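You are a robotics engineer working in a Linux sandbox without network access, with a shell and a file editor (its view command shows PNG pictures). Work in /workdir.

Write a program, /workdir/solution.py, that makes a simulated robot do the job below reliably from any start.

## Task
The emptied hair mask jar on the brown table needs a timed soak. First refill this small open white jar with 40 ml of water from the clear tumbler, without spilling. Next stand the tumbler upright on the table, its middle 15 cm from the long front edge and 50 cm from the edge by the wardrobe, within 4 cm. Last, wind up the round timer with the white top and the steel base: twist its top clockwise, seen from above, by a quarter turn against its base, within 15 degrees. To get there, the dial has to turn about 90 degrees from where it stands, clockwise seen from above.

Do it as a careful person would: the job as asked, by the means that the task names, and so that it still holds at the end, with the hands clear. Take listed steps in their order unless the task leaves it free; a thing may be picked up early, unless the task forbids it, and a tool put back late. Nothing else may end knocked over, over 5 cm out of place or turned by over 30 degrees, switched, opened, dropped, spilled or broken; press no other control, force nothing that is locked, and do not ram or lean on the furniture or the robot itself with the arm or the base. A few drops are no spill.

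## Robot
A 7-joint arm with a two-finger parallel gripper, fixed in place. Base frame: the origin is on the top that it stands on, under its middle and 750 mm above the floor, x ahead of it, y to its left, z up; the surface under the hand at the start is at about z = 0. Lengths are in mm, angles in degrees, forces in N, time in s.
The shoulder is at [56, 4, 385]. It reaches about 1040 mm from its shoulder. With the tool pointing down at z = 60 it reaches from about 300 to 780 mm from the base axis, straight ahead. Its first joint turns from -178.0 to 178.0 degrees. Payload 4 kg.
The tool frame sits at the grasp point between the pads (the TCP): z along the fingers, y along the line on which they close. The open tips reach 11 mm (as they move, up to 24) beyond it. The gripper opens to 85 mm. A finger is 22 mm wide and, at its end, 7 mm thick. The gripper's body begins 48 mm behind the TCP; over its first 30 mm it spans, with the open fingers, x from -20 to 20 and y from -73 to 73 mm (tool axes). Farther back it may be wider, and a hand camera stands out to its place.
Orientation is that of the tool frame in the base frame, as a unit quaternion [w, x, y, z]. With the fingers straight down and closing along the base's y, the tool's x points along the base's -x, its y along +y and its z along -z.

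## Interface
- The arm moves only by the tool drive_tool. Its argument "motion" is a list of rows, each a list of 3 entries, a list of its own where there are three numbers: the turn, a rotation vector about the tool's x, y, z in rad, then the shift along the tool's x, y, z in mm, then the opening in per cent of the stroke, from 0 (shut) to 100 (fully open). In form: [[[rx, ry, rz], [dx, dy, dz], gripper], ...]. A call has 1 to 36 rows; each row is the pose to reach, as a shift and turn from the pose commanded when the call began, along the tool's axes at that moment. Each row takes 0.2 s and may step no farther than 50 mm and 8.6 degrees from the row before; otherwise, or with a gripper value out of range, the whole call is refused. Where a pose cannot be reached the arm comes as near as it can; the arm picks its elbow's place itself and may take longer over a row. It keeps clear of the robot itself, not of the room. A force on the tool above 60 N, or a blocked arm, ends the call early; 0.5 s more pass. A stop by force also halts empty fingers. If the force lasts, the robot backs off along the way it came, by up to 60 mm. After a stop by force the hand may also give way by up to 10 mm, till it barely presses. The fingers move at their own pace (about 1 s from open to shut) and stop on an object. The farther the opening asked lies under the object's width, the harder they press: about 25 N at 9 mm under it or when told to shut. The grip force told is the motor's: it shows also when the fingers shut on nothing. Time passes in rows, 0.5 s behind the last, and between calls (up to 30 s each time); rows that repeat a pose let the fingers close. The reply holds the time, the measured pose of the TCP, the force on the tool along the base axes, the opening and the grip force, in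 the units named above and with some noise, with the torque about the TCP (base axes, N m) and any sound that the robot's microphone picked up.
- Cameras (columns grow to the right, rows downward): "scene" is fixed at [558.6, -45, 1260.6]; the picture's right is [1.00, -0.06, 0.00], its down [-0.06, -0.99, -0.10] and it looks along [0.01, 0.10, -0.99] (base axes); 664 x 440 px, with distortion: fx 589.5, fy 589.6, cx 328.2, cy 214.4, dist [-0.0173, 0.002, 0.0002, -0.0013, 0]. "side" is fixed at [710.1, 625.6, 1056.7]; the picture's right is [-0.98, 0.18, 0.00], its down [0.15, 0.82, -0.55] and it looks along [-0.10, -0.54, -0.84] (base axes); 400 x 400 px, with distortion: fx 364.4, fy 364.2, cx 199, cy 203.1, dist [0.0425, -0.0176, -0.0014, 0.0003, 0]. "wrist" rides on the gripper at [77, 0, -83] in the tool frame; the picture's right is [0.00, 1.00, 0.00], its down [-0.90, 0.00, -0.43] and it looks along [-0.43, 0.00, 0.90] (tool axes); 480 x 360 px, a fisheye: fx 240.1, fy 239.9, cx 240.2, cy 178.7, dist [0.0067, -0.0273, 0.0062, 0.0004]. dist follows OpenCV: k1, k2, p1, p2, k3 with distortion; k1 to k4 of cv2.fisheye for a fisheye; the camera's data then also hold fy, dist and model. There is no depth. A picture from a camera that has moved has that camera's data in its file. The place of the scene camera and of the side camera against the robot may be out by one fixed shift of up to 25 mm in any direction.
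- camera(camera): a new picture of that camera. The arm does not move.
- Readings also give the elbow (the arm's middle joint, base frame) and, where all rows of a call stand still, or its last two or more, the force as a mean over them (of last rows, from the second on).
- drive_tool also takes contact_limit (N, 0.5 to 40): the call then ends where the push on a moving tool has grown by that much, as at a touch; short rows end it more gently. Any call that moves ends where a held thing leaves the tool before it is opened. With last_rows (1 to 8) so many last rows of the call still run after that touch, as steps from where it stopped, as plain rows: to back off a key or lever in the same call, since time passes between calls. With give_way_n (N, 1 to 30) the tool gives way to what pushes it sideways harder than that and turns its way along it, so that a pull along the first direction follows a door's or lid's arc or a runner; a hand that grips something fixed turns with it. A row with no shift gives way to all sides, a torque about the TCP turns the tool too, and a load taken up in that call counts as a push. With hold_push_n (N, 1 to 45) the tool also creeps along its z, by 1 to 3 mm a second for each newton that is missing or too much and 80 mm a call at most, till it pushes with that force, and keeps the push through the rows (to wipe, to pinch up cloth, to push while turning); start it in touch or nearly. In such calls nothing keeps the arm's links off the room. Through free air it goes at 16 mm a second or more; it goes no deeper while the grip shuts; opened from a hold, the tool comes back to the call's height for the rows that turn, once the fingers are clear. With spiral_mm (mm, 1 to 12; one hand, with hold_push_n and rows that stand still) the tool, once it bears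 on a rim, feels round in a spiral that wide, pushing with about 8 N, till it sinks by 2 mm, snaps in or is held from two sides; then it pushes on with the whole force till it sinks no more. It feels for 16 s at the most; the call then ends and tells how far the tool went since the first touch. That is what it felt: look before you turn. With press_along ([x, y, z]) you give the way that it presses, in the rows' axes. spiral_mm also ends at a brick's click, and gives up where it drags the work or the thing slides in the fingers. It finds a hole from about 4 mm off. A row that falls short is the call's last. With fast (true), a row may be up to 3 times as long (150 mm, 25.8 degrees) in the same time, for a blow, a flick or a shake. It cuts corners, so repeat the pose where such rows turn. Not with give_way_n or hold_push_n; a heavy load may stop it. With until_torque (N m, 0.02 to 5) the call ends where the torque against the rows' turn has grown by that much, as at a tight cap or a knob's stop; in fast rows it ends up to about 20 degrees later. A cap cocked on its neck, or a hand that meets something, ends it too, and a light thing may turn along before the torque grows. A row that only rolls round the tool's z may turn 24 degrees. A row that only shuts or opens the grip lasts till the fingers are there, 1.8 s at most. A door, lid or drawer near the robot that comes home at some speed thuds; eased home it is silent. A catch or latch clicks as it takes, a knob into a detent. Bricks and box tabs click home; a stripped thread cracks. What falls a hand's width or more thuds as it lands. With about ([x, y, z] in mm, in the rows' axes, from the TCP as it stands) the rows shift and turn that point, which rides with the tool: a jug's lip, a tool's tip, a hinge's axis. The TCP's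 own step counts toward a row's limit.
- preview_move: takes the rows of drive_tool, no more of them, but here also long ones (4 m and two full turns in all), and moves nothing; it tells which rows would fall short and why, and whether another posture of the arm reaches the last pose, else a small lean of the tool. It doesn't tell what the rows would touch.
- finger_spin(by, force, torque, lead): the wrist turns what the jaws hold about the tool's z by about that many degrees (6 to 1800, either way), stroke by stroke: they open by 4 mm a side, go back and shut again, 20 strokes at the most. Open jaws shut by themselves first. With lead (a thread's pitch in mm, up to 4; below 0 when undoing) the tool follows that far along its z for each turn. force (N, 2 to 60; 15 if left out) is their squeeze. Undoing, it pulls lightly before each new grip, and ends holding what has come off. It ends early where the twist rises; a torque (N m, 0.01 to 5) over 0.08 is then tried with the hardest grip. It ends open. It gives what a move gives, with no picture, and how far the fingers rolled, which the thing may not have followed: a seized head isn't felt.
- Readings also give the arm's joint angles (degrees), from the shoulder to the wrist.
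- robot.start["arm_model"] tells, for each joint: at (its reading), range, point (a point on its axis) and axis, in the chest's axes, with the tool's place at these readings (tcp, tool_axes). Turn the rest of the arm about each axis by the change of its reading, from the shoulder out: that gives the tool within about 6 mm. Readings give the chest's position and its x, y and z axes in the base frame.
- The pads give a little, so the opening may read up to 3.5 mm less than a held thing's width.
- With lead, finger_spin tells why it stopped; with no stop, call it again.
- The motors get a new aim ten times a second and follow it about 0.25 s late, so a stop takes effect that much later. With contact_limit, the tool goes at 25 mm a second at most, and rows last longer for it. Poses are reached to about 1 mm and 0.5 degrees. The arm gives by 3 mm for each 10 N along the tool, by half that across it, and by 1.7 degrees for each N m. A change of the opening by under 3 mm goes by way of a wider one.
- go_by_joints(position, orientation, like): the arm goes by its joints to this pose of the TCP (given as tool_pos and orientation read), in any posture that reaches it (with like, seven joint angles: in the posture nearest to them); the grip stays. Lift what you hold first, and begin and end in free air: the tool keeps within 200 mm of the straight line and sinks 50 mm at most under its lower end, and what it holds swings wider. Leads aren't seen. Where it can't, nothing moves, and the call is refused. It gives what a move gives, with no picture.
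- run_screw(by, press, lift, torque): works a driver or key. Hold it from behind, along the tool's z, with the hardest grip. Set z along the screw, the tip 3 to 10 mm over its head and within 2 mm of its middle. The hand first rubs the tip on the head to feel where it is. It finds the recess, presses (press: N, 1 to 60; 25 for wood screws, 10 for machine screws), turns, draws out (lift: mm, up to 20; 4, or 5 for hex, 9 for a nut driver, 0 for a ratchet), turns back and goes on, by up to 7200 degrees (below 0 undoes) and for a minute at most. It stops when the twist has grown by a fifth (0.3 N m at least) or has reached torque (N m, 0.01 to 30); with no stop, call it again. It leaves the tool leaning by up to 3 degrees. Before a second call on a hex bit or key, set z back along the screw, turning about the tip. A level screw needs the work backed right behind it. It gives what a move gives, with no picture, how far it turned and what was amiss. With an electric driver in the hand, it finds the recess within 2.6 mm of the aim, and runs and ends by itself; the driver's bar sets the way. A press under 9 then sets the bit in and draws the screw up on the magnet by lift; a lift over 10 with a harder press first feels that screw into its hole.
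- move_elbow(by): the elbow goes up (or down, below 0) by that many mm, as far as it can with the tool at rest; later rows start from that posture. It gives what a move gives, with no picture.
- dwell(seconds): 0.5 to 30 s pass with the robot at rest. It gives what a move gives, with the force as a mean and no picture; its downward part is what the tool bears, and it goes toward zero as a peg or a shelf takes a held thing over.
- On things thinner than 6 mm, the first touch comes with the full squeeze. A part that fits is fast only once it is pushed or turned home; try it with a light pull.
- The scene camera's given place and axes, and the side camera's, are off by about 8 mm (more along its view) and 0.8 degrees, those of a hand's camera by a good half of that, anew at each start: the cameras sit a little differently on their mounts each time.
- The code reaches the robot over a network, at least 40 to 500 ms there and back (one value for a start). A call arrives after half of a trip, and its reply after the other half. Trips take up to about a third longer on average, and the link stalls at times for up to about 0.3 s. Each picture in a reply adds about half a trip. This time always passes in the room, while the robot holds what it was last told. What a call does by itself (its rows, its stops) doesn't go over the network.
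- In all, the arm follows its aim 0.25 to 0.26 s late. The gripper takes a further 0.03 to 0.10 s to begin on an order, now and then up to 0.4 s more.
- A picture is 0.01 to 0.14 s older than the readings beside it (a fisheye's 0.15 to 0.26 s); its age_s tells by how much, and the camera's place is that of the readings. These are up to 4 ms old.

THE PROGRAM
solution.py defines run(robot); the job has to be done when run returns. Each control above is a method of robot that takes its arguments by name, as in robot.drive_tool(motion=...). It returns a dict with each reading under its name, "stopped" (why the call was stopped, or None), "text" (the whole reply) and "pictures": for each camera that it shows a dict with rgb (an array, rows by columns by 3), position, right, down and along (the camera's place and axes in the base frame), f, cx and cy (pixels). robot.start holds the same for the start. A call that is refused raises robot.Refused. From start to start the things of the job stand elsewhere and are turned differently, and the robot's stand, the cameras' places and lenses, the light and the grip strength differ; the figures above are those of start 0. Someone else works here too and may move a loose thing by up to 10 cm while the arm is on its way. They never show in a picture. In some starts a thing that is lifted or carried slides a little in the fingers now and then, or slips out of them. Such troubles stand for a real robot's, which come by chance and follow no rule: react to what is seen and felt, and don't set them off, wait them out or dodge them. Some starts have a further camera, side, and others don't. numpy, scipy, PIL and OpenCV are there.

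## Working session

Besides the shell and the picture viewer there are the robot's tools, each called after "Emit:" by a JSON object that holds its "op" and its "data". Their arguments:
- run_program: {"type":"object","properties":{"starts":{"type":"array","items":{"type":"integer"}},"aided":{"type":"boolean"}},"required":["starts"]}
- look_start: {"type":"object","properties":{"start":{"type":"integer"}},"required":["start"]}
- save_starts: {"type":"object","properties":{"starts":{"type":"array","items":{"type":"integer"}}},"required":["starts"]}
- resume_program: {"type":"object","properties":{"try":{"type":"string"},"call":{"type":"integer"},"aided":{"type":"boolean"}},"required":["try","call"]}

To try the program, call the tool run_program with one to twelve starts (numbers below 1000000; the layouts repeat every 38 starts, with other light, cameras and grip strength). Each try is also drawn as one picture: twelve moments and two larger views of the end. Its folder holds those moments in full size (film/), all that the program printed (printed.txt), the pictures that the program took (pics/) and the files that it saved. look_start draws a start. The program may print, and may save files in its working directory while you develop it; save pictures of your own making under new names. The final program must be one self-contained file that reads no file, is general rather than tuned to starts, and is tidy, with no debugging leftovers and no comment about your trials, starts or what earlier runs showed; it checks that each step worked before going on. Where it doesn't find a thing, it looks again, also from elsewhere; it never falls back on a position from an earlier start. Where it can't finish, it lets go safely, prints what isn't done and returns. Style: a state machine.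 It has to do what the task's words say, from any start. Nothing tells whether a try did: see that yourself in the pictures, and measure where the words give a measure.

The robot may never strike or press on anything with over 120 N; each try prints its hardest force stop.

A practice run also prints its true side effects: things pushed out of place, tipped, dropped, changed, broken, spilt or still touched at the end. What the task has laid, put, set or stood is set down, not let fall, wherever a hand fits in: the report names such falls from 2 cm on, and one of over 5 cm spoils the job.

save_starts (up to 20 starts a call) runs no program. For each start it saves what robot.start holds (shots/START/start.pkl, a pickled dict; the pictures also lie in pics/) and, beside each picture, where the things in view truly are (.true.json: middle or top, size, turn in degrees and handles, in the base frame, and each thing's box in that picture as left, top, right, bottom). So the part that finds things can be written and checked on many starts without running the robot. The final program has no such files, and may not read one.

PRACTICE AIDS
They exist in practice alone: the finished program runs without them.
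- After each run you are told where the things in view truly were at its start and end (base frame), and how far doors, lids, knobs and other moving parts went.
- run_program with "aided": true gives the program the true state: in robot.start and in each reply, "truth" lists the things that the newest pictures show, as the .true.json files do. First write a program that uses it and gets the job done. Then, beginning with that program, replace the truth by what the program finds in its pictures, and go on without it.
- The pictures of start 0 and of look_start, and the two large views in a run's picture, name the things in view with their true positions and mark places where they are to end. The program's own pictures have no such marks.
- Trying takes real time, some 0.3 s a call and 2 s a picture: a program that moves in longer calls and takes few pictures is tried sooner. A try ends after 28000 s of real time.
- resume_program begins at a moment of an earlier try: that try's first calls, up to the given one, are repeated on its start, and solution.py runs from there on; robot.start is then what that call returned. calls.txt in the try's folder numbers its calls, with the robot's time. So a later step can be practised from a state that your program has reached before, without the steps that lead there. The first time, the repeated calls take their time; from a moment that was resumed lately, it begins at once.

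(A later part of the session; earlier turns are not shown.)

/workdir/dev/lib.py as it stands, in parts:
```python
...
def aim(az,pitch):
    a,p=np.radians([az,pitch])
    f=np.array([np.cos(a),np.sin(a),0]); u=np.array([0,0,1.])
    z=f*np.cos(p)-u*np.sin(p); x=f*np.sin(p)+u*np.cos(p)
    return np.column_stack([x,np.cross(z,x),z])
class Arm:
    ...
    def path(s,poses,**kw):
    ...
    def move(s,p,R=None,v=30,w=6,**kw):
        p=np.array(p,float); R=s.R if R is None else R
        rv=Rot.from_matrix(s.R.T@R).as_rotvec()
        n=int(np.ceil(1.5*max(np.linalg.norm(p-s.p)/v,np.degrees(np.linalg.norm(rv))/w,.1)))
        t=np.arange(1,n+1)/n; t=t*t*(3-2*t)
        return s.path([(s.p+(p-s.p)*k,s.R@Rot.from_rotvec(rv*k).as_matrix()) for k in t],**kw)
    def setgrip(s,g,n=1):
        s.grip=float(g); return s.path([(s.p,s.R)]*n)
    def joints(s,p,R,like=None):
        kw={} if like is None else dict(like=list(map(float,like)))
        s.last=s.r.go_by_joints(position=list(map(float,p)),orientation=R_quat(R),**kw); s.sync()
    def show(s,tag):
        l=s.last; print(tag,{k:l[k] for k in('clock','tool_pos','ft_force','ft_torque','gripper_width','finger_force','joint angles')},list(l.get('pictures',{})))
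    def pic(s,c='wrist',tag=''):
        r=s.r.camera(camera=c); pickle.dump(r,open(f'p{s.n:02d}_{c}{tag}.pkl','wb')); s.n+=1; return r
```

```bash
cd /workdir/runs/004_start0; ls . pics; cut -c1-420 printed.txt; python - <<'E'
import pickle,glob,cv2,numpy as np
ims=[]
for f in sorted(glob.glob('p*wrist.pkl')):
    r=pickle.load(open(f,'rb')); ims.append(cv2.resize(r['pictures']['wrist']['rgb'][:,:,::-1].copy(),None,fx=1.4,fy=1.4,interpolation=cv2.INTER_CUBIC))
print(r.keys())
cv2.imwrite('/workdir/pics/w.png',np.vstack([np.hstack(ims[:3]),np.hstack(ims[3:6])]))
E
```

```text
.:
calls.txt
film
film.png
p00_wrist.pkl
p01_wrist.pkl
p02_wrist.pkl
p03_side.pkl
p04_wrist.pkl
p05_wrist.pkl
p06_wrist.pkl
p07_side.pkl
pics
printed.txt
solution.py

pics:
000_scene.json
000_scene.png
000_side.json
000_side.png
000_wrist.json
000_wrist.png
003_wrist.json
003_wrist.png
007_wrist.json
007_wrist.png
009_wrist.json
009_wrist.png
010_side.json
010_side.png
028_wrist.json
028_wrist.png
030_wrist.json
030_wrist.png
033_wrist.json
033_wrist.png
034_side.json
034_side.png
[{'name': 'tumbler', 'centre': [455.0, 58.0, 46.0], 'size': [80.0, 78.0, 92.0], 'yaw': -126.0, 'tilt': 0, 'foot_top_z': [0.0, 92.0]}, {'name': 'hair mask jar', 'centre': [582.0, 50.0, 25.0], 'size': [64.0, 64.0, 49.0], 'yaw': 150.0, 'tilt': 0, 'foot_top_z': [0.0, 49.0]}, {'name': 'table front strip', 'top': [510.0, 28.0, 0.0], 'size': [1200.0, 250.0], 'yaw': 0.0}, {'name': 'dial', 'centre': [770.0, 40.0, 103.0], 'mov
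clock: 7.1
tool_pos: [500.4, 0.2, 300.2]
orientation: [0.0, 1.0, -0.001, 0.002]
ft_force: [0.2, -0.8, -0.6]
ft_torque: [-0.01, 0.04, -0.03]
gripper_width: 85.1
finger_force: 0.1
joint angles: [-1.5, 23.7, -1.9, 97.0, 0.9, 59.1, -0.8]
elbow: [229.3, -8.5, 767.6]
chest position: [-0.1, -0.1, 384.8]
chest axes: [[1.0, 0.0, 0.0], [0.0, 1.0, 0.0], [0.0, 0.0, 1.0]]
j {'clock': 7.1, 'tool_pos': [500.4, 0.2, 300.2], 'ft_force': [0.2, -0.8, -0.6], 'ft_torque': [-0.01, 0.04, -0.03], 'gripper_width': 85.1, 'finger_force': 0.1, 'joint angles': [-1.5, 23.7, -1.9, 97.0, 0.9, 59.1, -0.8]} []
pre {'clock': 13.1, 'tool_pos': [432.8, -64.2, 170.1], 'ft_force': [0.9, -0.1, 0.2], 'ft_torque': [0.03, 0.0, 0.0], 'gripper_width': 85.1, 'finger_force': 0.0, 'joint angles': [-75.8, 76.9, -47.6, 96.8, -10.2, 61.3, 128.4]} []
clock: 13.1
tool_pos: [432.8, -64.2, 170.1]
orientation: [-0.371, 0.628, 0.526, 0.438]
ft_force: [0.9, -0.1, 0.2]
ft_torque: [0.03, 0.0, 0.0]
gripper_width: 85.1
finger_force: 0.0
joint angles: [-75.8, 76.9, -47.6, 96.8, -10.2, 61.3, 128.4]
elbow: [154.8, -397.1, 486.1]
joints allow a turn about the tool's z of: [360.0, -110.0]
chest position: [-0.1, -0.1, 384.8]
chest axes: [[1.0, 0.0, 0.0], [0.0, 1.0, 0.0], [0.0, 0.0, 1.0]]
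pre2 {'clock': 17.9, 'tool_pos': [436.7, -34.3, 51.1], 'ft_force': [-0.3, -0.6, 0.2], 'ft_torque': [-0.02, 0.01, 0.01], 'gripper_width': 85.1, 'finger_force': 0.0, 'joint angles': [-71.7, 90.6, -42.3, 92.0, -6.5, 54.0, 134.7]} []
1 [-0.7, 0.6, -0.3] [0.02, -0.02, 0.03]
1 [-1.0, -0.2, 0.3] [0.0, -0.03, 0.03]
1 [0.8, 0.3, 0.3] [0.02, 0.01, -0.03]
5 [-0.4, 0.2, -0.5] [-0.01, -0.01, -0.02]
5 [-0.4, -0.6, -0.7] [0.01, -0.03, 0.0]
5 [-0.4, -0.8, -0.5] [0.0, 0.02, 0.03]
30 [-0.1, -0.1, 0.0] [0.02, 0.0, 0.02]
30 [0.2, -0.5, -0.4] [0.01, 0.03, -0.02]
30 [-0.1, 0.9, -1.1] [-0.02, 0.02, -0.01]
clock: 131.3
tool_pos: [436.8, -34.2, 51.1]
orientation: [-0.37, 0.628, 0.526, 0.438]
ft_force: [-0.1, 0.9, -1.1]
mean force: [-0.01, 0.05, 0.02]
ft_torque: [-0.02, 0.02, -0.01]
gripper_width: 85.1
finger_force: 0.1
joint angles: [-71.6, 90.6, -42.3, 92.0, -6.5, 54.1, 134.7]
elbow: [187.0, -402.5, 386.3]
chest position: [-0.1, -0.1, 384.8]
chest axes: [[1.0, 0.0, 0.0], [0.0, 1.0, 0.0], [0.0, 0.0, 1.0]]
at {'clock': 136.0, 'tool_pos': [452.7, 54.2, 49.8], 'ft_force': [-0.4, -0.3, 0.0], 'ft_torque': [-0.01, -0.04, 0.03], 'gripper_width': 85.1, 'finger_force': 0.0, 'joint angles': [-65.5, 93.1, -44.9, 100.1, -9.4, 39.9, 134.6]} []
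grip {'clock': 137.7, 'tool_pos': [453.0, 53.8, 49.9], 'ft_force': [-0.2, 0.5, 0.0], 'ft_torque': [0.07, -0.01, -0.02], 'gripper_width': 74.4, 'finger_force': 24.4, 'joint angles': [-65.5, 93.0, -44.9, 100.1, -9.4, 39.9, 134.6]} []
clock: 137.7
tool_pos: [453.0, 53.8, 49.9]
orientation: [-0.37, 0.628, 0.526, 0.438]
ft_force: [-0.2, 0.5, 0.0]
mean force: [0.1, 0.04, 0.33]
ft_torque: [0.07, -0.01, -0.02]
gripper_width: 74.4
finger_force: 24.4
joint angles: [-65.5, 93.0, -44.9, 100.1, -9.4, 39.9, 134.6]
elbow: [225.5, -385.7, 368.9]
joints allow a turn about the tool's z of: [360.0, -90.0]
chest position: [-0.1, -0.1, 384.8]
chest axes: [[1.0, 0.0, 0.0], [0.0, 1.0, 0.0], [0.0, 0.0, 1.0]]
lift {'clock': 140.2, 'tool_pos': [452.8, 54.1, 109.8], 'ft_force': [0.5, -0.3, -2.3], 'ft_torque': [-0.02, 0.04, -0.02], 'gripper_width': 74.4, 'finger_force': 24.7, 'joint angles': [-66.7, 86.2, -48.3, 105.4, -11.4, 39.6, 130.8]} []
[{'name': 'tumbler', 'centre': [454.0, 59.0, 106.0], 'size': [80.0, 78.0, 92.0], 'yaw': -126.0, 'tilt': 0, 'foot_top_z': [60.0, 152.0]}, {'name': 'hair mask jar', 'centre': [582.0, 50.0, 25.0], 'size': [64.0, 64.0, 49.0], 'yaw': 150.0, 'tilt': 0, 'foot_top_z': [0.0, 49.0]}, {'name': 'table front strip', 'top': [510.0, 28.0, 0.0], 'size': [1200.0, 250.0], 'yaw': 0.0}, {'name': 'dial', 'centre': [770.0, 40.0, 103.0], '
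1 [-0.3, -1.0, -2.9] [-0.02, -0.01, 0.0]
1 [0.1, 0.8, -3.4] [0.03, 0.0, -0.01]
1 [-0.2, 0.4, -3.3] [-0.01, 0.02, 0.01]
5 [0.3, -0.7, -3.5] [0.0, -0.01, 0.03]
5 [-0.5, 0.2, -2.8] [-0.02, 0.0, 0.03]
5 [0.3, -0.5, -3.1] [-0.04, 0.04, 0.02]
30 [-0.2, 0.5, -3.4] [-0.01, 0.0, 0.02]
30 [-0.7, 0.4, -3.8] [0.01, -0.03, 0.03]
30 [0.6, 1.0, -3.0] [-0.03, -0.01, -0.04]
dict_keys(['stopped', 'text', 'taken', 'truth', 'pictures'])
```

View /workdir/pics/w.png

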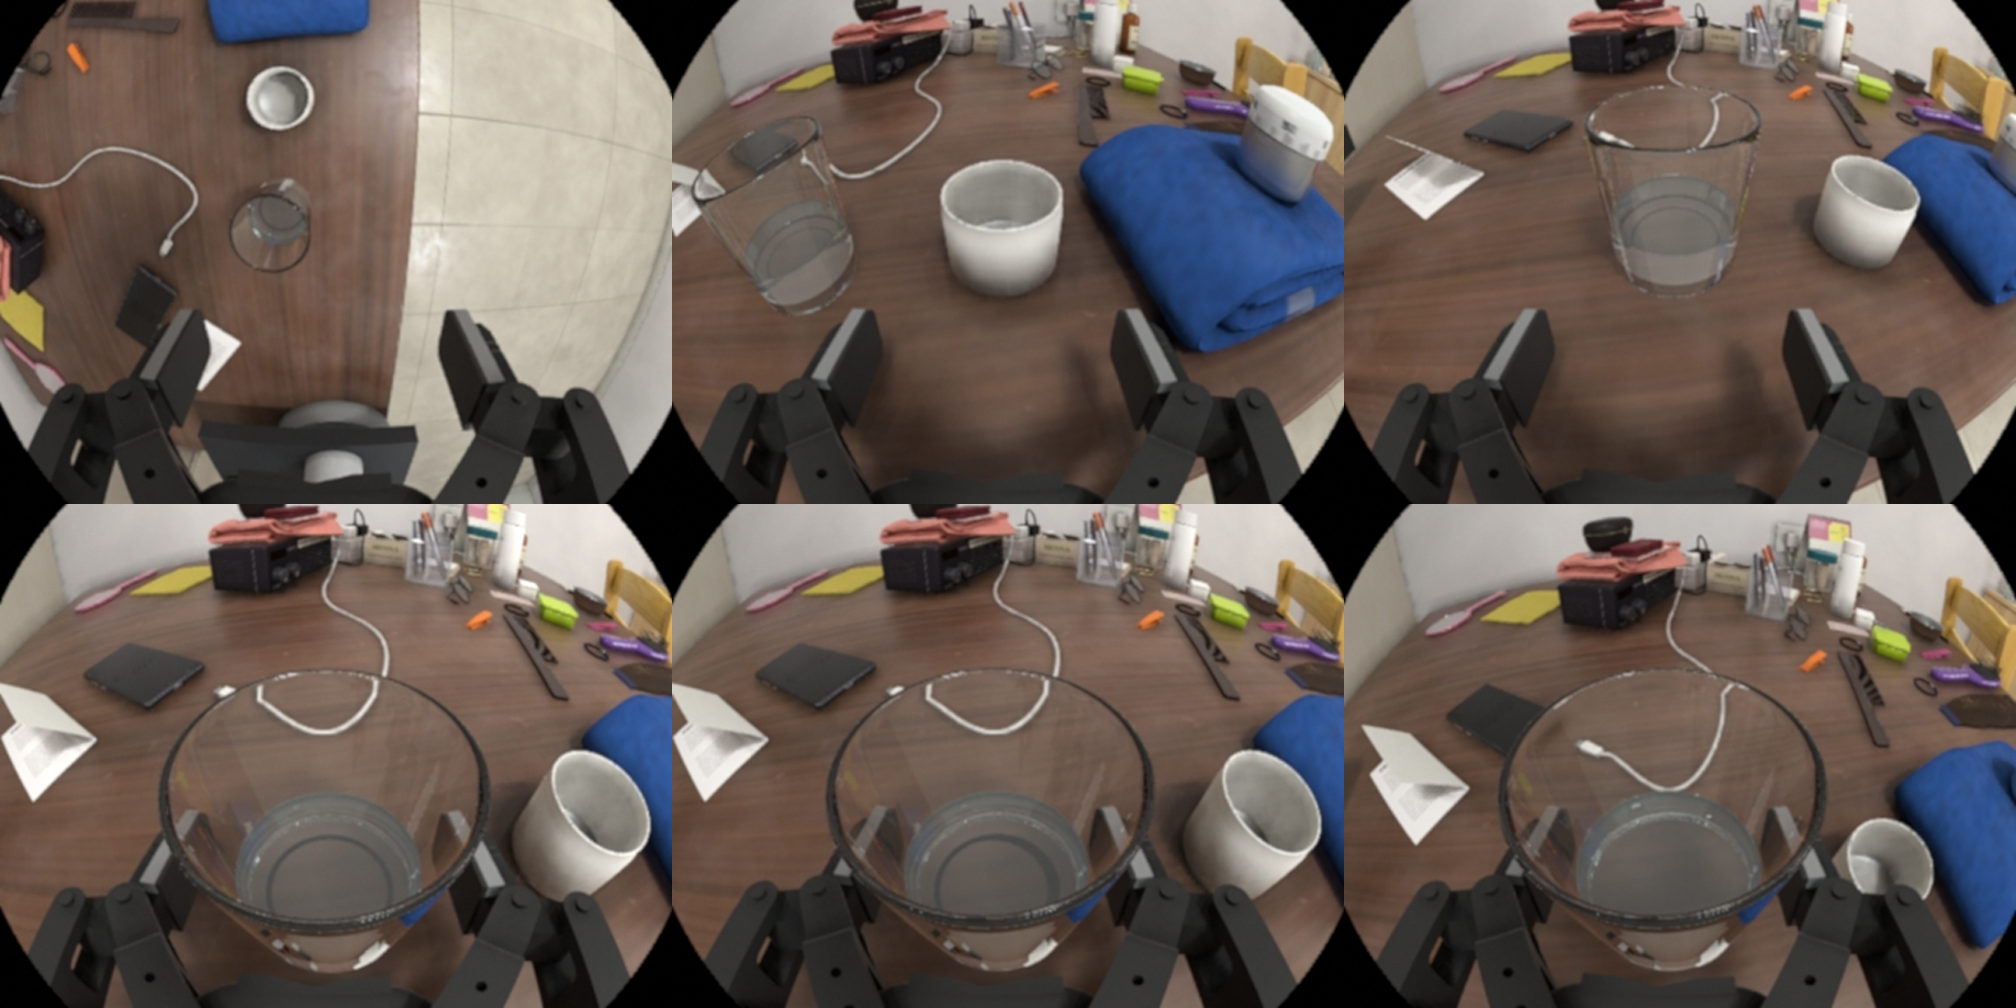

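```bash
cd /workdir; cat > dev/e2.py <<'E'

def run(robot):
    a=Arm(robot)
    T={t['name']:t for t in robot.start['truth']}
    t=np.array(T['tumbler']['centre'],float); j=np.array(T['hair mask jar']['centre'],float); d=np.array(T['dial']['centre'],float)
    def tr(r,names=('tumbler',)): return [x for x in r['truth'] if x['name'] in names]
    a.joints([500,0,300],aim(0,90),[0,25,0,95,0,60,0])
    az=80
    R=aim(az,20); f=np.array([np.cos(np.radians(az)),np.sin(np.radians(az)),0])
    g=np.array([t[0],t[1],48.])-4*f
    a.move(g-90*f+[0,0,120],R)
    a.move(g-90*f)
    a.move(g,v=10,contact_limit=5)
    a.setgrip(0,3); a.show('grip')
    a.move(g+[0,0,80],v=10); a.show('lift'); a.pic(tag='up')
    for s in (2,2,2,2,10,10,10):
        r=robot.dwell(seconds=s); print(s,r['mean force'])
    lip=R.T@(44*f+[0,0,44])
    def pose(th):
        w=np.radians(th+3.5)
        z=max(57+min(24/np.tan(w),92*np.cos(w)),92*np.cos(w)+20, 150-1.45*th)
        Q=aim(az,20+th); return np.r_[j[:2]-8*f[:2],z]-Q@lip,Q
    a.move(*pose(0),v=15)
    cur=0
    for th in (30,50,56,60,62,64,66,68,70,72):
        a.path([pose(x) for x in np.linspace(cur,th,int((th-cur)/(2 if th<=50 else .5))+1)[1:]]); cur=th
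        r1=robot.dwell(seconds=3); r=robot.dwell(seconds=6); p=a.pic(tag=str(th)); print(th,r1['mean force'],r['mean force'],r['joint angles'],tr(p),[k for k in r1 if k not in a.last], r1.get('sound'))
    a.pic('side')
    a.path([pose(x) for x in np.linspace(cur,0,30)[1:]])
    for s in (10,10,10):
        r=robot.dwell(seconds=s); print(s,r['mean force'])
    a.pic(tag='after')
    g=np.array([390,50,48.])-4*f
    a.move(g+[0,0,80],v=15); a.move(g+[0,0,8],v=15); a.move(g-[0,0,5],v=2,contact_limit=4); a.show('down')
    a.setgrip(100,3); a.move(g-70*f,v=15); a.move(g-70*f+[0,0,150])
    a.move(np.r_[j[:2],130]-[40,0,0],aim(0,90)); a.pic(tag='jar')
    a.move(d+[-30,0,60],aim(45,90)); a.show('timer');  a.pic(tag='timer')
    a.move(d+[0,0,45]); a.show('timer')
    a.move(d+[0,0,8],v=8,contact_limit=6); a.show('timer'); a.setgrip(0,3); a.show('tg'); p=a.pic(tag='tg'); print(tr(p,('dial','kitchen timer')))
    for k in (15,-15,-45):
        a.move(a.p,aim(k,90),w=4); a.show('turn'); p=a.pic(tag='tt'); print(tr(p,('dial','kitchen timer')))
    a.setgrip(100,3); a.move(d+[0,0,45]); a.move(d+[-100,0,100])
E
cat dev/lib.py dev/e2.py > solution.py
```

```text
(no output)
```

Emit:
{"op": "run_program", "data": {"starts": [0], "aided": true}}

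```text
start 0: the program ran to its end; ended at 274 s after 84 calls; force stops 0; side effects: none; picture: runs/005_start0/film.png
truly, at the start (base frame, mm): tumbler middle [455.0, 58.0, 46.0], turned -126.0 degrees; hair mask jar middle [582.0, 50.0, 25.0], turned 150.0 degrees; table front strip top [510.0, 28.0, 0.0], turned 0.0 degrees; dial middle [770.0, 40.0, 103.0], turned to 0.0 degrees (shut 0.0, open 355.0)
truly, at the end (base frame, mm): tumbler middle [389.0, 50.0, 46.0], turned -126.0 degrees; hair mask jar middle [582.0, 50.0, 25.0], turned 150.0 degrees; table front strip top [510.0, 28.0, 0.0], turned 0.0 degrees; dial middle [771.0, 40.0, 103.0], turned to 50.4 degrees (shut 0.0, open 355.0); kitchen timer middle [771.0, 40.0, 72.0], turned -39.0 degrees; folded hand towel middle [770.0, 40.0, 27.0], turned 0.0 degrees; dressing comb middle [728.0, 270.0, 3.0], turned 71.0 degrees; orange hair clip jaw middle [687.0, 339.0, 8.0], turned to -0.0 degrees (shut 0.0, open 26.0); hair band middle [852.0, 275.0, 2.0]; orange hair clip middle [685.0, 338.0, 1.0], turned 29.0 degrees; charging plug middle [405.0, 224.0, 3.0], turned -129.0 degrees; hair piece middle [975.0, 210.0, 3.0], its own corners [[835.0, 191.0, 3.0], [1075.0, 171.0, 3.0], [1115.0, 243.0, 3.0], [835.0, 229.0, 3.0]], 100% lying open; hair band middle [789.0, 395.0, 2.0]; pin box lid middle [857.0, 378.0, 24.0], turned to -0.0 degrees (shut 0.0, open 115.0); pin box middle [857.0, 378.0, 10.0], turned 57.0 degrees; charging cable middle [523.0, 401.0, 12.0]
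truly, parts that move: dial turns from 0 (shut) to 355 (open) degrees: 0 at the start, 0 to 50.8 on the way, 50.4 at the end; orange hair clip jaw turns from 0 (shut) to 26 (open) degrees: -0 at the start, -0 to -0 on the way, -0 at the end; radio tuning knob turns from 0 (shut) to 270 (open) degrees: 0 at the start, 0 to 0 on the way, 0 at the end; pin box lid turns from 0 (shut) to 115 (open) degrees: -0 at the start, -0 to -0 on the way, -0 at the end
ft_torque': [-0.05, 0.05, -0.01], 'gripper_width': 85.2, 'finger_force': 0.0, 'joint angles': [6.0, 72.8, 14.8, 27.3, -14.6, 80.8, 45.9]} []
timer {'clock': 257.9, 'tool_pos': [770.5, 39.7, 109.6], 'ft_force': [0.0, -0.3, 0.4], 'ft_torque': [-0.01, 0.0, 0.01], 'gripper_width': 85.2, 'finger_force': 0.0, 'joint angles': [6.0, 75.1, 14.5, 28.9, -14.6, 77.1, 46.2]} []
tg {'clock': 259.5, 'tool_pos': [770.4, 39.8, 109.8], 'ft_force': [-1.2, 0.0, 0.2], 'ft_torque': [-0.01, -0.01, -0.01], 'gripper_width': 61.2, 'finger_force': 24.0, 'joint angles': [6.1, 75.0, 14.5, 28.9, -14.6, 77.1, 46.2]} []
[{'name': 'dial', 'centre': [770.0, 40.0, 103.0], 'moves': 'turns', 'axis': [0.0, 0.0, -1.0], 'pivot': [770.0, 40.0, 95.0], 'now': 0.0, 'shut_open': [0.0, 355.0]}, {'name': 'kitchen timer', 'centre': [770.0, 40.0, 72.0], 'size': [62.0, 62.0, 34.0], 'yaw': 0.0, 'tilt': 0, 'foot_top_z': [55.0, 90.0]}]
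turn {'clock': 262.6, 'tool_pos': [770.1, 39.5, 109.8], 'ft_force': [-0.6, -1.1, 0.8], 'ft_torque': [0.05, -0.05, 0.01], 'gripper_width': 61.2, 'finger_force': 24.7, 'joint angles': [6.9, 74.8, 17.9, 29.9, -18.1, 76.7, 17.3]} []
[{'name': 'dial', 'centre': [770.0, 40.0, 103.0], 'moves': 'turns', 'axis': [0.0, 0.0, -1.0], 'pivot': [770.0, 40.0, 95.0], 'now': 13.7, 'shut_open': [0.0, 355.0]}, {'name': 'kitchen timer', 'centre': [770.0, 40.0, 72.0], 'size': [62.0, 62.0, 34.0], 'yaw': -16.0, 'tilt': 0, 'foot_top_z': [55.0, 90.0]}]
turn {'clock': 265.8, 'tool_pos': [770.6, 39.8, 110.1], 'ft_force': [-0.5, 0.6, 0.2], 'ft_torque': [0.02, -0.02, -0.02], 'gripper_width': 61.2, 'finger_force': 24.8, 'joint angles': [7.4, 75.5, 21.2, 28.5, -21.4, 78.2, -11.9]} []
[{'name': 'dial', 'centre': [770.0, 40.0, 103.0], 'moves': 'turns', 'axis': [-0.01, 0.0, -1.0], 'pivot': [770.0, 40.0, 95.0], 'now': 28.5, 'shut_open': [0.0, 355.0]}, {'name': 'kitchen timer', 'centre': [770.0, 40.0, 73.0], 'size': [62.0, 62.0, 34.0], 'yaw': -31.0, 'tilt': 0, 'foot_top_z': [55.0, 90.0]}]
turn {'clock': 268.9, 'tool_pos': [771.2, 39.9, 110.1], 'ft_force': [1.1, 2.0, 1.8], 'ft_torque': [0.03, -0.15, 0.03], 'gripper_width': 61.2, 'finger_force': 24.5, 'joint angles': [8.6, 75.7, 26.9, 29.0, -26.9, 78.4, -40.5]} []
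[{'name': 'dial', 'centre': [771.0, 40.0, 103.0], 'moves': 'turns', 'axis': [-0.01, 0.0, -1.0], 'pivot': [771.0, 40.0, 95.0], 'now': 50.8, 'shut_open': [0.0, 355.0]}, {'name': 'kitchen timer', 'centre': [771.0, 40.0, 73.0], 'size': [62.0, 62.0, 34.0], 'yaw': -39.0, 'tilt': 0, 'foot_top_z': [55.0, 90.0]}]
```

```bash
cd /workdir; cat > dev/mont.py <<'E'
import sys,pickle,cv2,numpy as np
def mont(ims,out,cols=4,scale=1.0):
    ims=[cv2.resize(i,(int(480*scale),int(360*scale)),interpolation=cv2.INTER_CUBIC) for i in ims]
    while len(ims)%cols: ims.append(ims[0]*0)
    cv2.imwrite(out,np.vstack([np.hstack(ims[k:k+cols]) for k in range(0,len(ims),cols)]))
if __name__=='__main__':
    cols=int(sys.argv[1]); sc=float(sys.argv[2]); ims=[]
    for f in sys.argv[3:]:
        if f.endswith('pkl'): im=list(pickle.load(open(f,'rb'))['pictures'].values())[0]['rgb'][:,:,::-1].copy()
        else: im=cv2.imread(f)
        cv2.putText(im,f[-28:],(5,15),0,.45,(0,255,255),1); ims.append(im)
    mont(ims,'/workdir/pics/m.png',cols,sc)
E
cd runs/005_start0; cut -c1-330 printed.txt | head -26; python ../../dev/mont.py 4 1 p0[0-9]_wrist*.pkl p1[0-6]_*.pkl
```

```text
grip {'clock': 21.2, 'tool_pos': [453.3, 54.6, 49.0], 'ft_force': [-0.1, 0.6, -0.4], 'ft_torque': [0.02, 0.02, -0.05], 'gripper_width': 74.5, 'finger_force': 24.9, 'joint angles': [-66.3, 94.1, -46.1, 100.1, -7.2, 39.4, 132.9]} []
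lift {'clock': 24.2, 'tool_pos': [453.6, 54.1, 129.0], 'ft_force': [-0.2, -0.7, -2.8], 'ft_torque': [-0.02, -0.02, -0.03], 'gripper_width': 74.5, 'finger_force': 25.0, 'joint angles': [-67.8, 84.9, -50.7, 106.8, -9.9, 39.5, 127.8]} []
2 [-0.04, 0.02, -3.6]
2 [0.06, -0.04, -3.4]
2 [-0.09, -0.02, -3.43]
2 [-0.14, 0.02, -3.31]
10 [-0.05, 0.05, -3.41]
10 [0.0, -0.1, -3.38]
10 [-0.04, 0.04, -3.39]
30 [-0.13, -0.05, -3.35] [0.01, 0.08, -3.41] [-46.4, 67.7, -38.9, 89.3, -4.7, 40.9, 109.3] [{'name': 'tumbler', 'centre': [570.0, -16.0, 87.0], 'size': [80.0, 78.0, 92.0], 'yaw': -129.0, 'tilt': 30, 'foot_top_z': [20.0, 153.0]}] ['mean force'] None
50 [-0.12, -0.15, -3.23] [0.06, 0.04, -3.5] [-29.1, 56.4, -24.8, 93.3, 0.9, 34.7, 93.8] [{'name': 'tumbler', 'centre': [569.0, -18.0, 79.0], 'size': [80.0, 78.0, 92.0], 'yaw': -137.0, 'tilt': 50, 'foot_top_z': [9.0, 149.0]}] ['mean force'] None
56 [0.0, -0.01, -3.3] [-0.17, 0.1, -3.53] [-22.8, 54.0, -19.7, 94.0, 2.9, 33.8, 88.5] [{'name': 'tumbler', 'centre': [570.0, -18.0, 79.0], 'size': [80.0, 78.0, 92.0], 'yaw': -141.0, 'tilt': 56, 'foot_top_z': [9.0, 149.0]}] ['mean force'] None
60 [0.01, -0.13, -3.47] [-0.03, -0.01, -3.44] [-18.0, 52.8, -16.0, 93.9, 4.4, 34.1, 84.5] [{'name': 'tumbler', 'centre': [570.0, -18.0, 80.0], 'size': [80.0, 78.0, 92.0], 'yaw': -144.0, 'tilt': 60, 'foot_top_z': [11.0, 149.0]}] ['mean force'] None
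62 [0.0, -0.19, -3.33] [-0.14, -0.01, -3.36] [-15.5, 52.1, -14.1, 93.7, 5.2, 34.9, 82.4] [{'name': 'tumbler', 'centre': [569.0, -17.0, 82.0], 'size': [80.0, 78.0, 92.0], 'yaw': -146.0, 'tilt': 62, 'foot_top_z': [13.0, 150.0]}] ['mean force'] None
64 [0.12, -0.03, -3.34] [0.02, 0.03, -3.35] [-13.4, 51.7, -12.5, 93.6, 6.0, 35.1, 80.7] [{'name': 'tumbler', 'centre': [571.0, -17.0, 83.0], 'size': [80.0, 78.0, 92.0], 'yaw': -148.0, 'tilt': 64, 'foot_top_z': [15.0, 151.0]}] ['mean force'] None
66 [0.08, 0.07, -3.27] [-0.02, 0.07, -3.28] [-10.8, 51.2, -10.5, 93.7, 6.9, 35.4, 78.5] [{'name': 'tumbler', 'centre': [570.0, -15.0, 84.0], 'size': [80.0, 78.0, 92.0], 'yaw': -150.0, 'tilt': 66, 'foot_top_z': [16.0, 151.0]}] ['mean force'] None
68 [0.13, -0.12, -3.16] [-0.03, 0.0, -3.19] [-8.2, 50.9, -8.6, 93.4, 7.9, 36.2, 76.3] [{'name': 'tumbler', 'centre': [569.0, -15.0, 85.0], 'size': [80.0, 78.0, 92.0], 'yaw': -152.0, 'tilt': 68, 'foot_top_z': [19.0, 152.0]}] ['mean force'] None
70 [0.06, 0.01, -3.15] [0.02, -0.01, -3.06] [-6.1, 50.7, -7.1, 93.3, 8.7, 36.5, 74.7] [{'name': 'tumbler', 'centre': [569.0, -14.0, 86.0], 'size': [80.0, 78.0, 92.0], 'yaw': -154.0, 'tilt': 70, 'foot_top_z': [20.0, 152.0]}] ['mean force'] None
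72 [0.1, -0.07, -2.93] [-0.03, 0.1, -3.1] [-3.6, 50.8, -5.3, 92.5, 9.6, 37.7, 72.7] [{'name': 'tumbler', 'centre': [570.0, -14.0, 87.0], 'size': [80.0, 78.0, 92.0], 'yaw': -157.0, 'tilt': 72, 'foot_top_z': [22.0, 151.0]}] ['mean force'] None
10 [0.01, 0.02, -3.04]
10 [0.04, -0.06, -3.08]
10 [0.01, -0.09, -3.06]
STOP clock: 239.8
tool_pos: [388.4, 46.7, 49.2]
orientation: [-0.368, 0.627, 0.527, 0.439]
ft_force: [0.1, 0.7, -3.3]
```

View /workdir/pics/m.png

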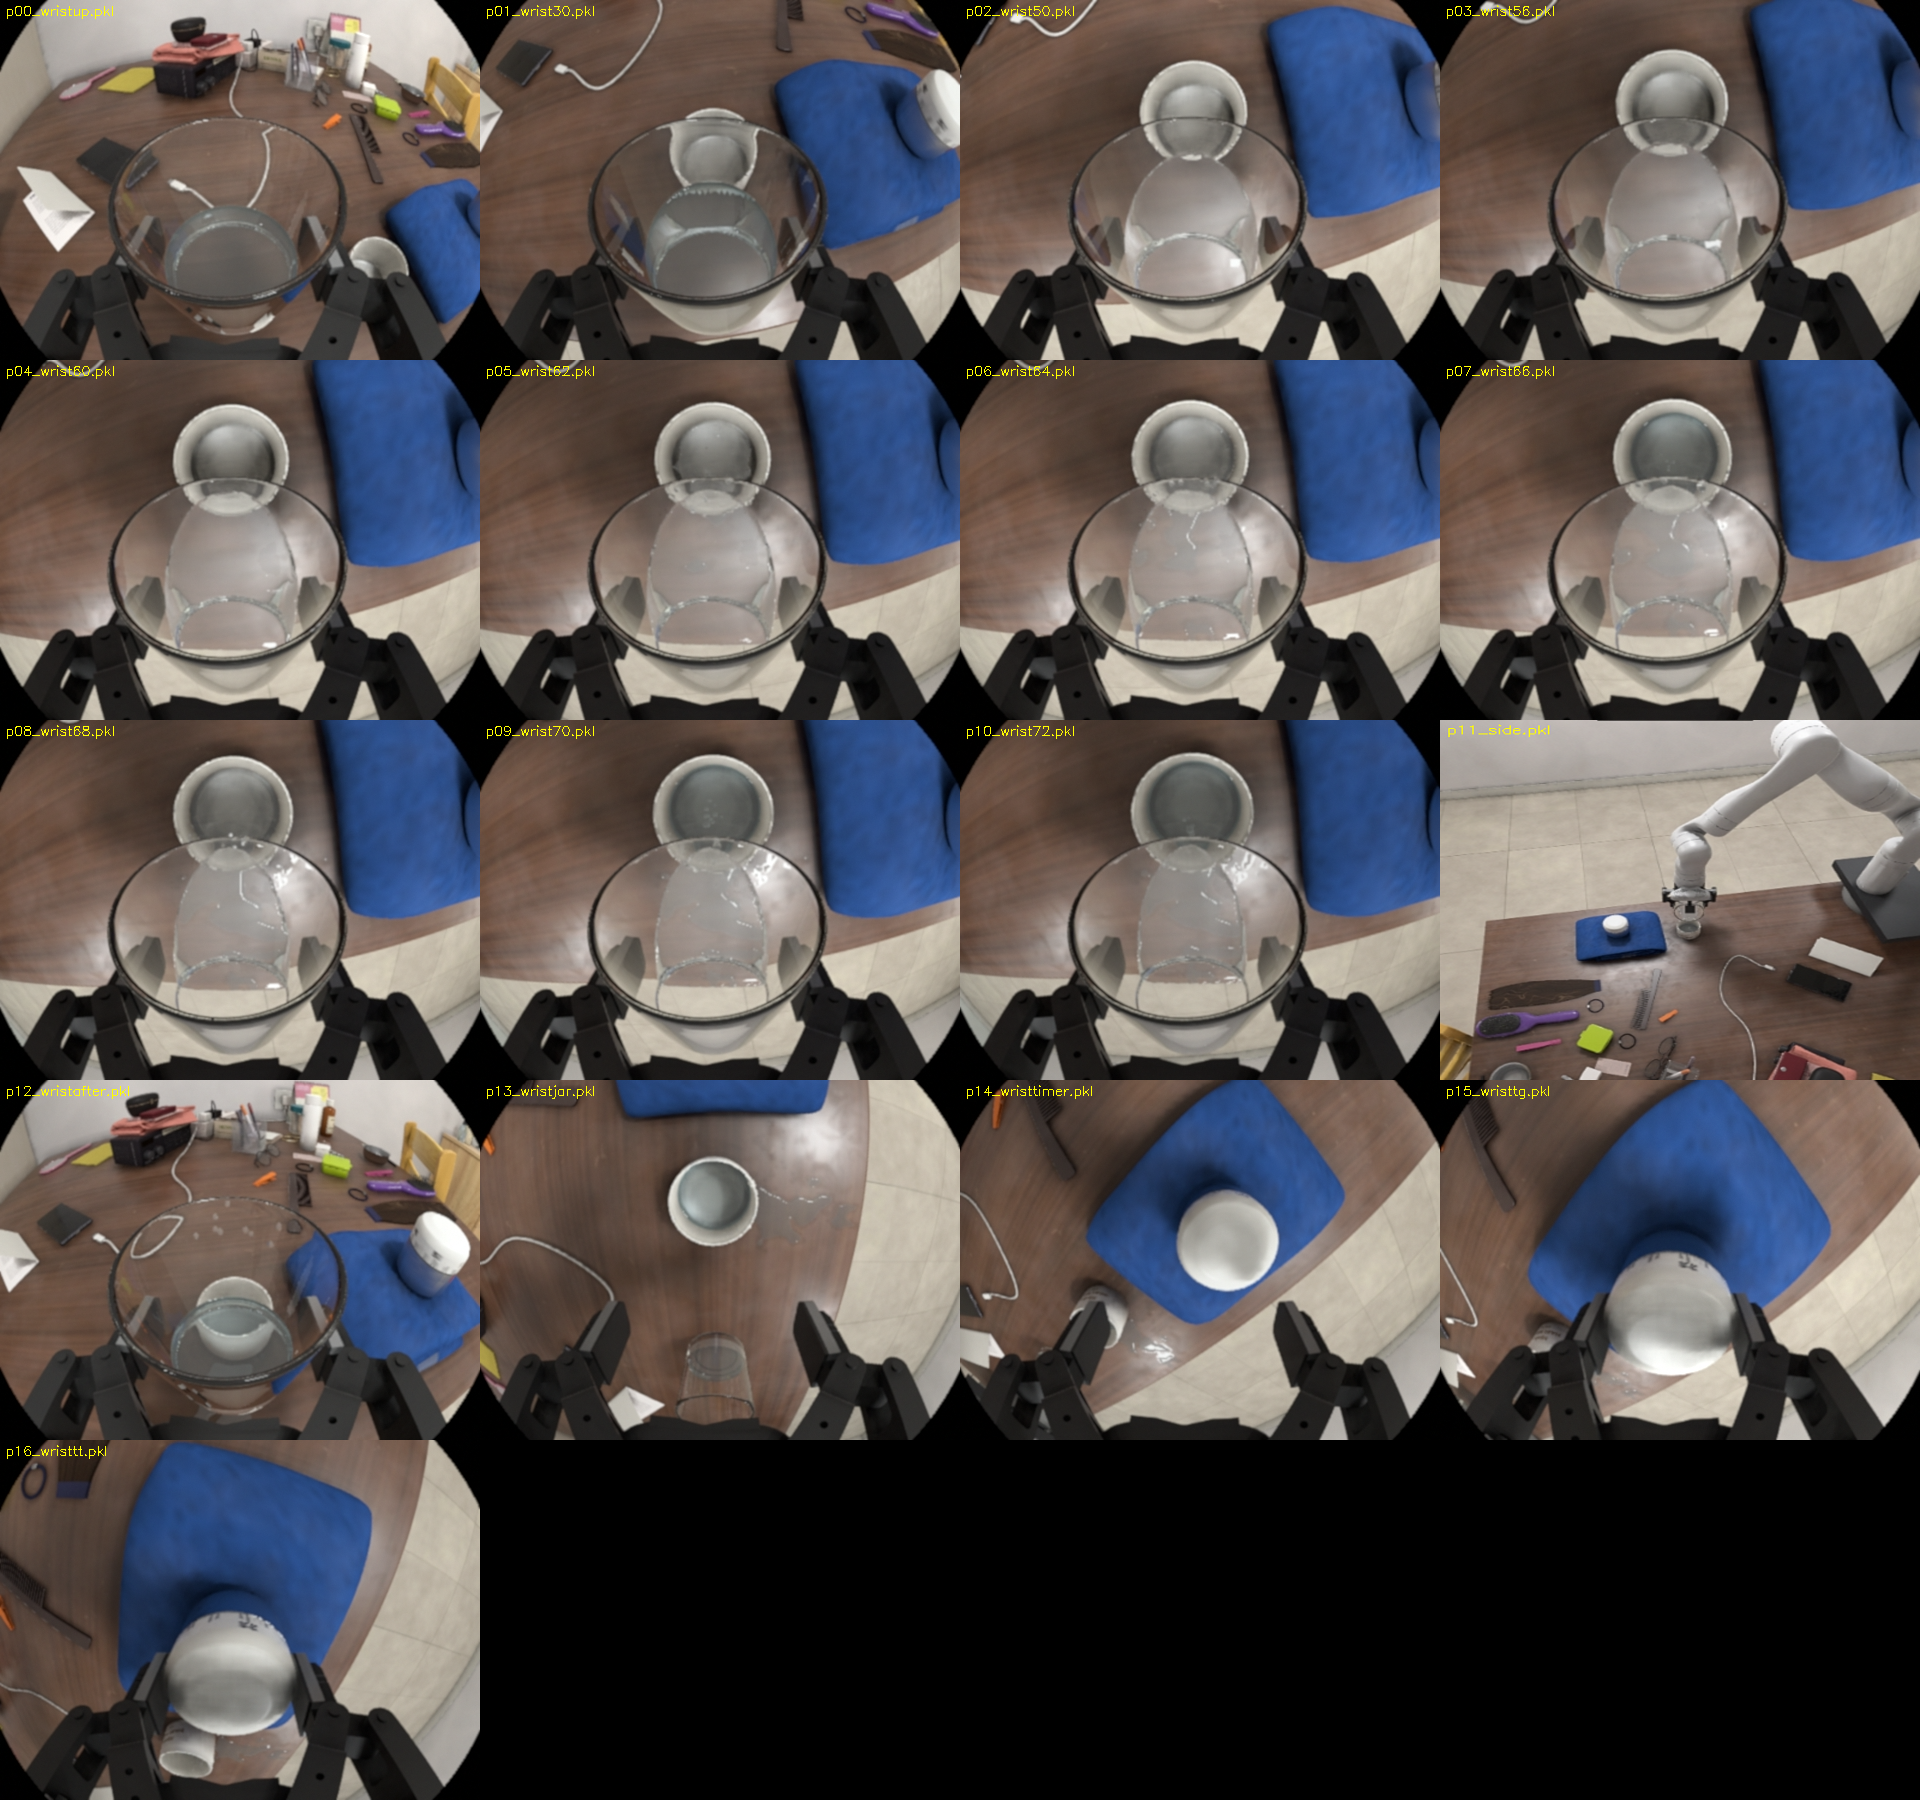

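```bash
cd /workdir/runs/005_start0; sed -n 26,42p printed.txt | cut -c1-300; python - <<'E'
import pickle,cv2,numpy as np
def L(f): return list(pickle.load(open(f,'rb'))['pictures'].values())[0]['rgb'][:,:,::-1]
def Z(im,x,y,w=160): return cv2.resize(im[y:y+w,x:x+w],(640,640),interpolation=cv2.INTER_CUBIC)
a=[Z(L('p13_wristjar.pkl'),175,30,200),Z(L('../004_start0/p01_wrist.pkl'),380,50,100),Z(L('../004_start0/p02_wrist.pkl'),150,50,180)]
cv2.imwrite('/workdir/pics/m.png',np.hstack(a))
E
```

```text
ft_force: [0.1, 0.7, -3.3]
ft_torque: [0.01, 0.01, 0.0]
gripper_width: 74.5
finger_force: 24.5
joint angles: [-73.8, 93.5, -42.7, 108.5, -3.5, 36.8, 135.5]
elbow: [173.1, -410.3, 365.4]
joints allow a turn about the tool's z of: [360.0, -90.0]
chest position: [-0.1, -0.1, 384.8]
chest axes: [[1.0, 0.0, 0.0], [0.0, 1.0, 0.0], [0.0, 0.0, 1.0]]
stopped in row 8: the force on the tool changed by as much as was asked; the commanded pose now lies on the row's line, as far along as the tool got
down {'clock': 239.8, 'tool_pos': [388.4, 46.7, 49.2], 'ft_force': [0.1, 0.7, -3.3], 'ft_torque': [0.01, 0.01, 0.0], 'gripper_width': 74.5, 'finger_force': 24.5, 'joint angles': [-73.8, 93.5, -42.7, 108.5, -3.5, 36.8, 135.5]} []
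timer {'clock': 254.5, 'tool_pos': [739.6, 40.5, 159.3], 'ft_force': [-0.2, -0.7, 0.4], 'ft_torque': [-0.01, 0.0, 0.0], 'gripper_width': 85.2, 'finger_force': 0.1, 'joint angles': [7.8, 65.0, 14.8, 43.0, -14.4, 73.3, 47.9]} []
timer {'clock': 255.6, 'tool_pos': [770.4, 40.4, 145.5], 'ft_force': [0.8, 0.8, 0.0], 'ft_torque': [-0.05, 0.05, -0.01], 'gripper_width': 85.2, 'finger_force': 0.0, 'joint angles': [6.0, 72.8, 14.8, 27.3, -14.6, 80.8, 45.9]} []
timer {'clock': 257.9, 'tool_pos': [770.5, 39.7, 109.6], 'ft_force': [0.0, -0.3, 0.4], 'ft_torque': [-0.01, 0.0, 0.01], 'gripper_width': 85.2, 'finger_force': 0.0, 'joint angles': [6.0, 75.1, 14.5, 28.9, -14.6, 77.1, 46.2]} []
tg {'clock': 259.5, 'tool_pos': [770.4, 39.8, 109.8], 'ft_force': [-1.2, 0.0, 0.2], 'ft_torque': [-0.01, -0.01, -0.01], 'gripper_width': 61.2, 'finger_force': 24.0, 'joint angles': [6.1, 75.0, 14.5, 28.9, -14.6, 77.1, 46.2]} []
[{'name': 'dial', 'centre': [770.0, 40.0, 103.0], 'moves': 'turns', 'axis': [0.0, 0.0, -1.0], 'pivot': [770.0, 40.0, 95.0], 'now': 0.0, 'shut_open': [0.0, 355.0]}, {'name': 'kitchen timer', 'centre': [770.0, 40.0, 72.0], 'size': [62.0, 62.0, 34.0], 'yaw': 0.0, 'tilt': 0, 'foot_top_z': [55.0, 90.0]}]
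turn {'clock': 262.6, 'tool_pos': [770.1, 39.5, 109.8], 'ft_force': [-0.6, -1.1, 0.8], 'ft_torque': [0.05, -0.05, 0.01], 'gripper_width': 61.2, 'finger_force': 24.7, 'joint angles': [6.9, 74.8, 17.9, 29.9, -18.1, 76.7, 17.3]} []
```

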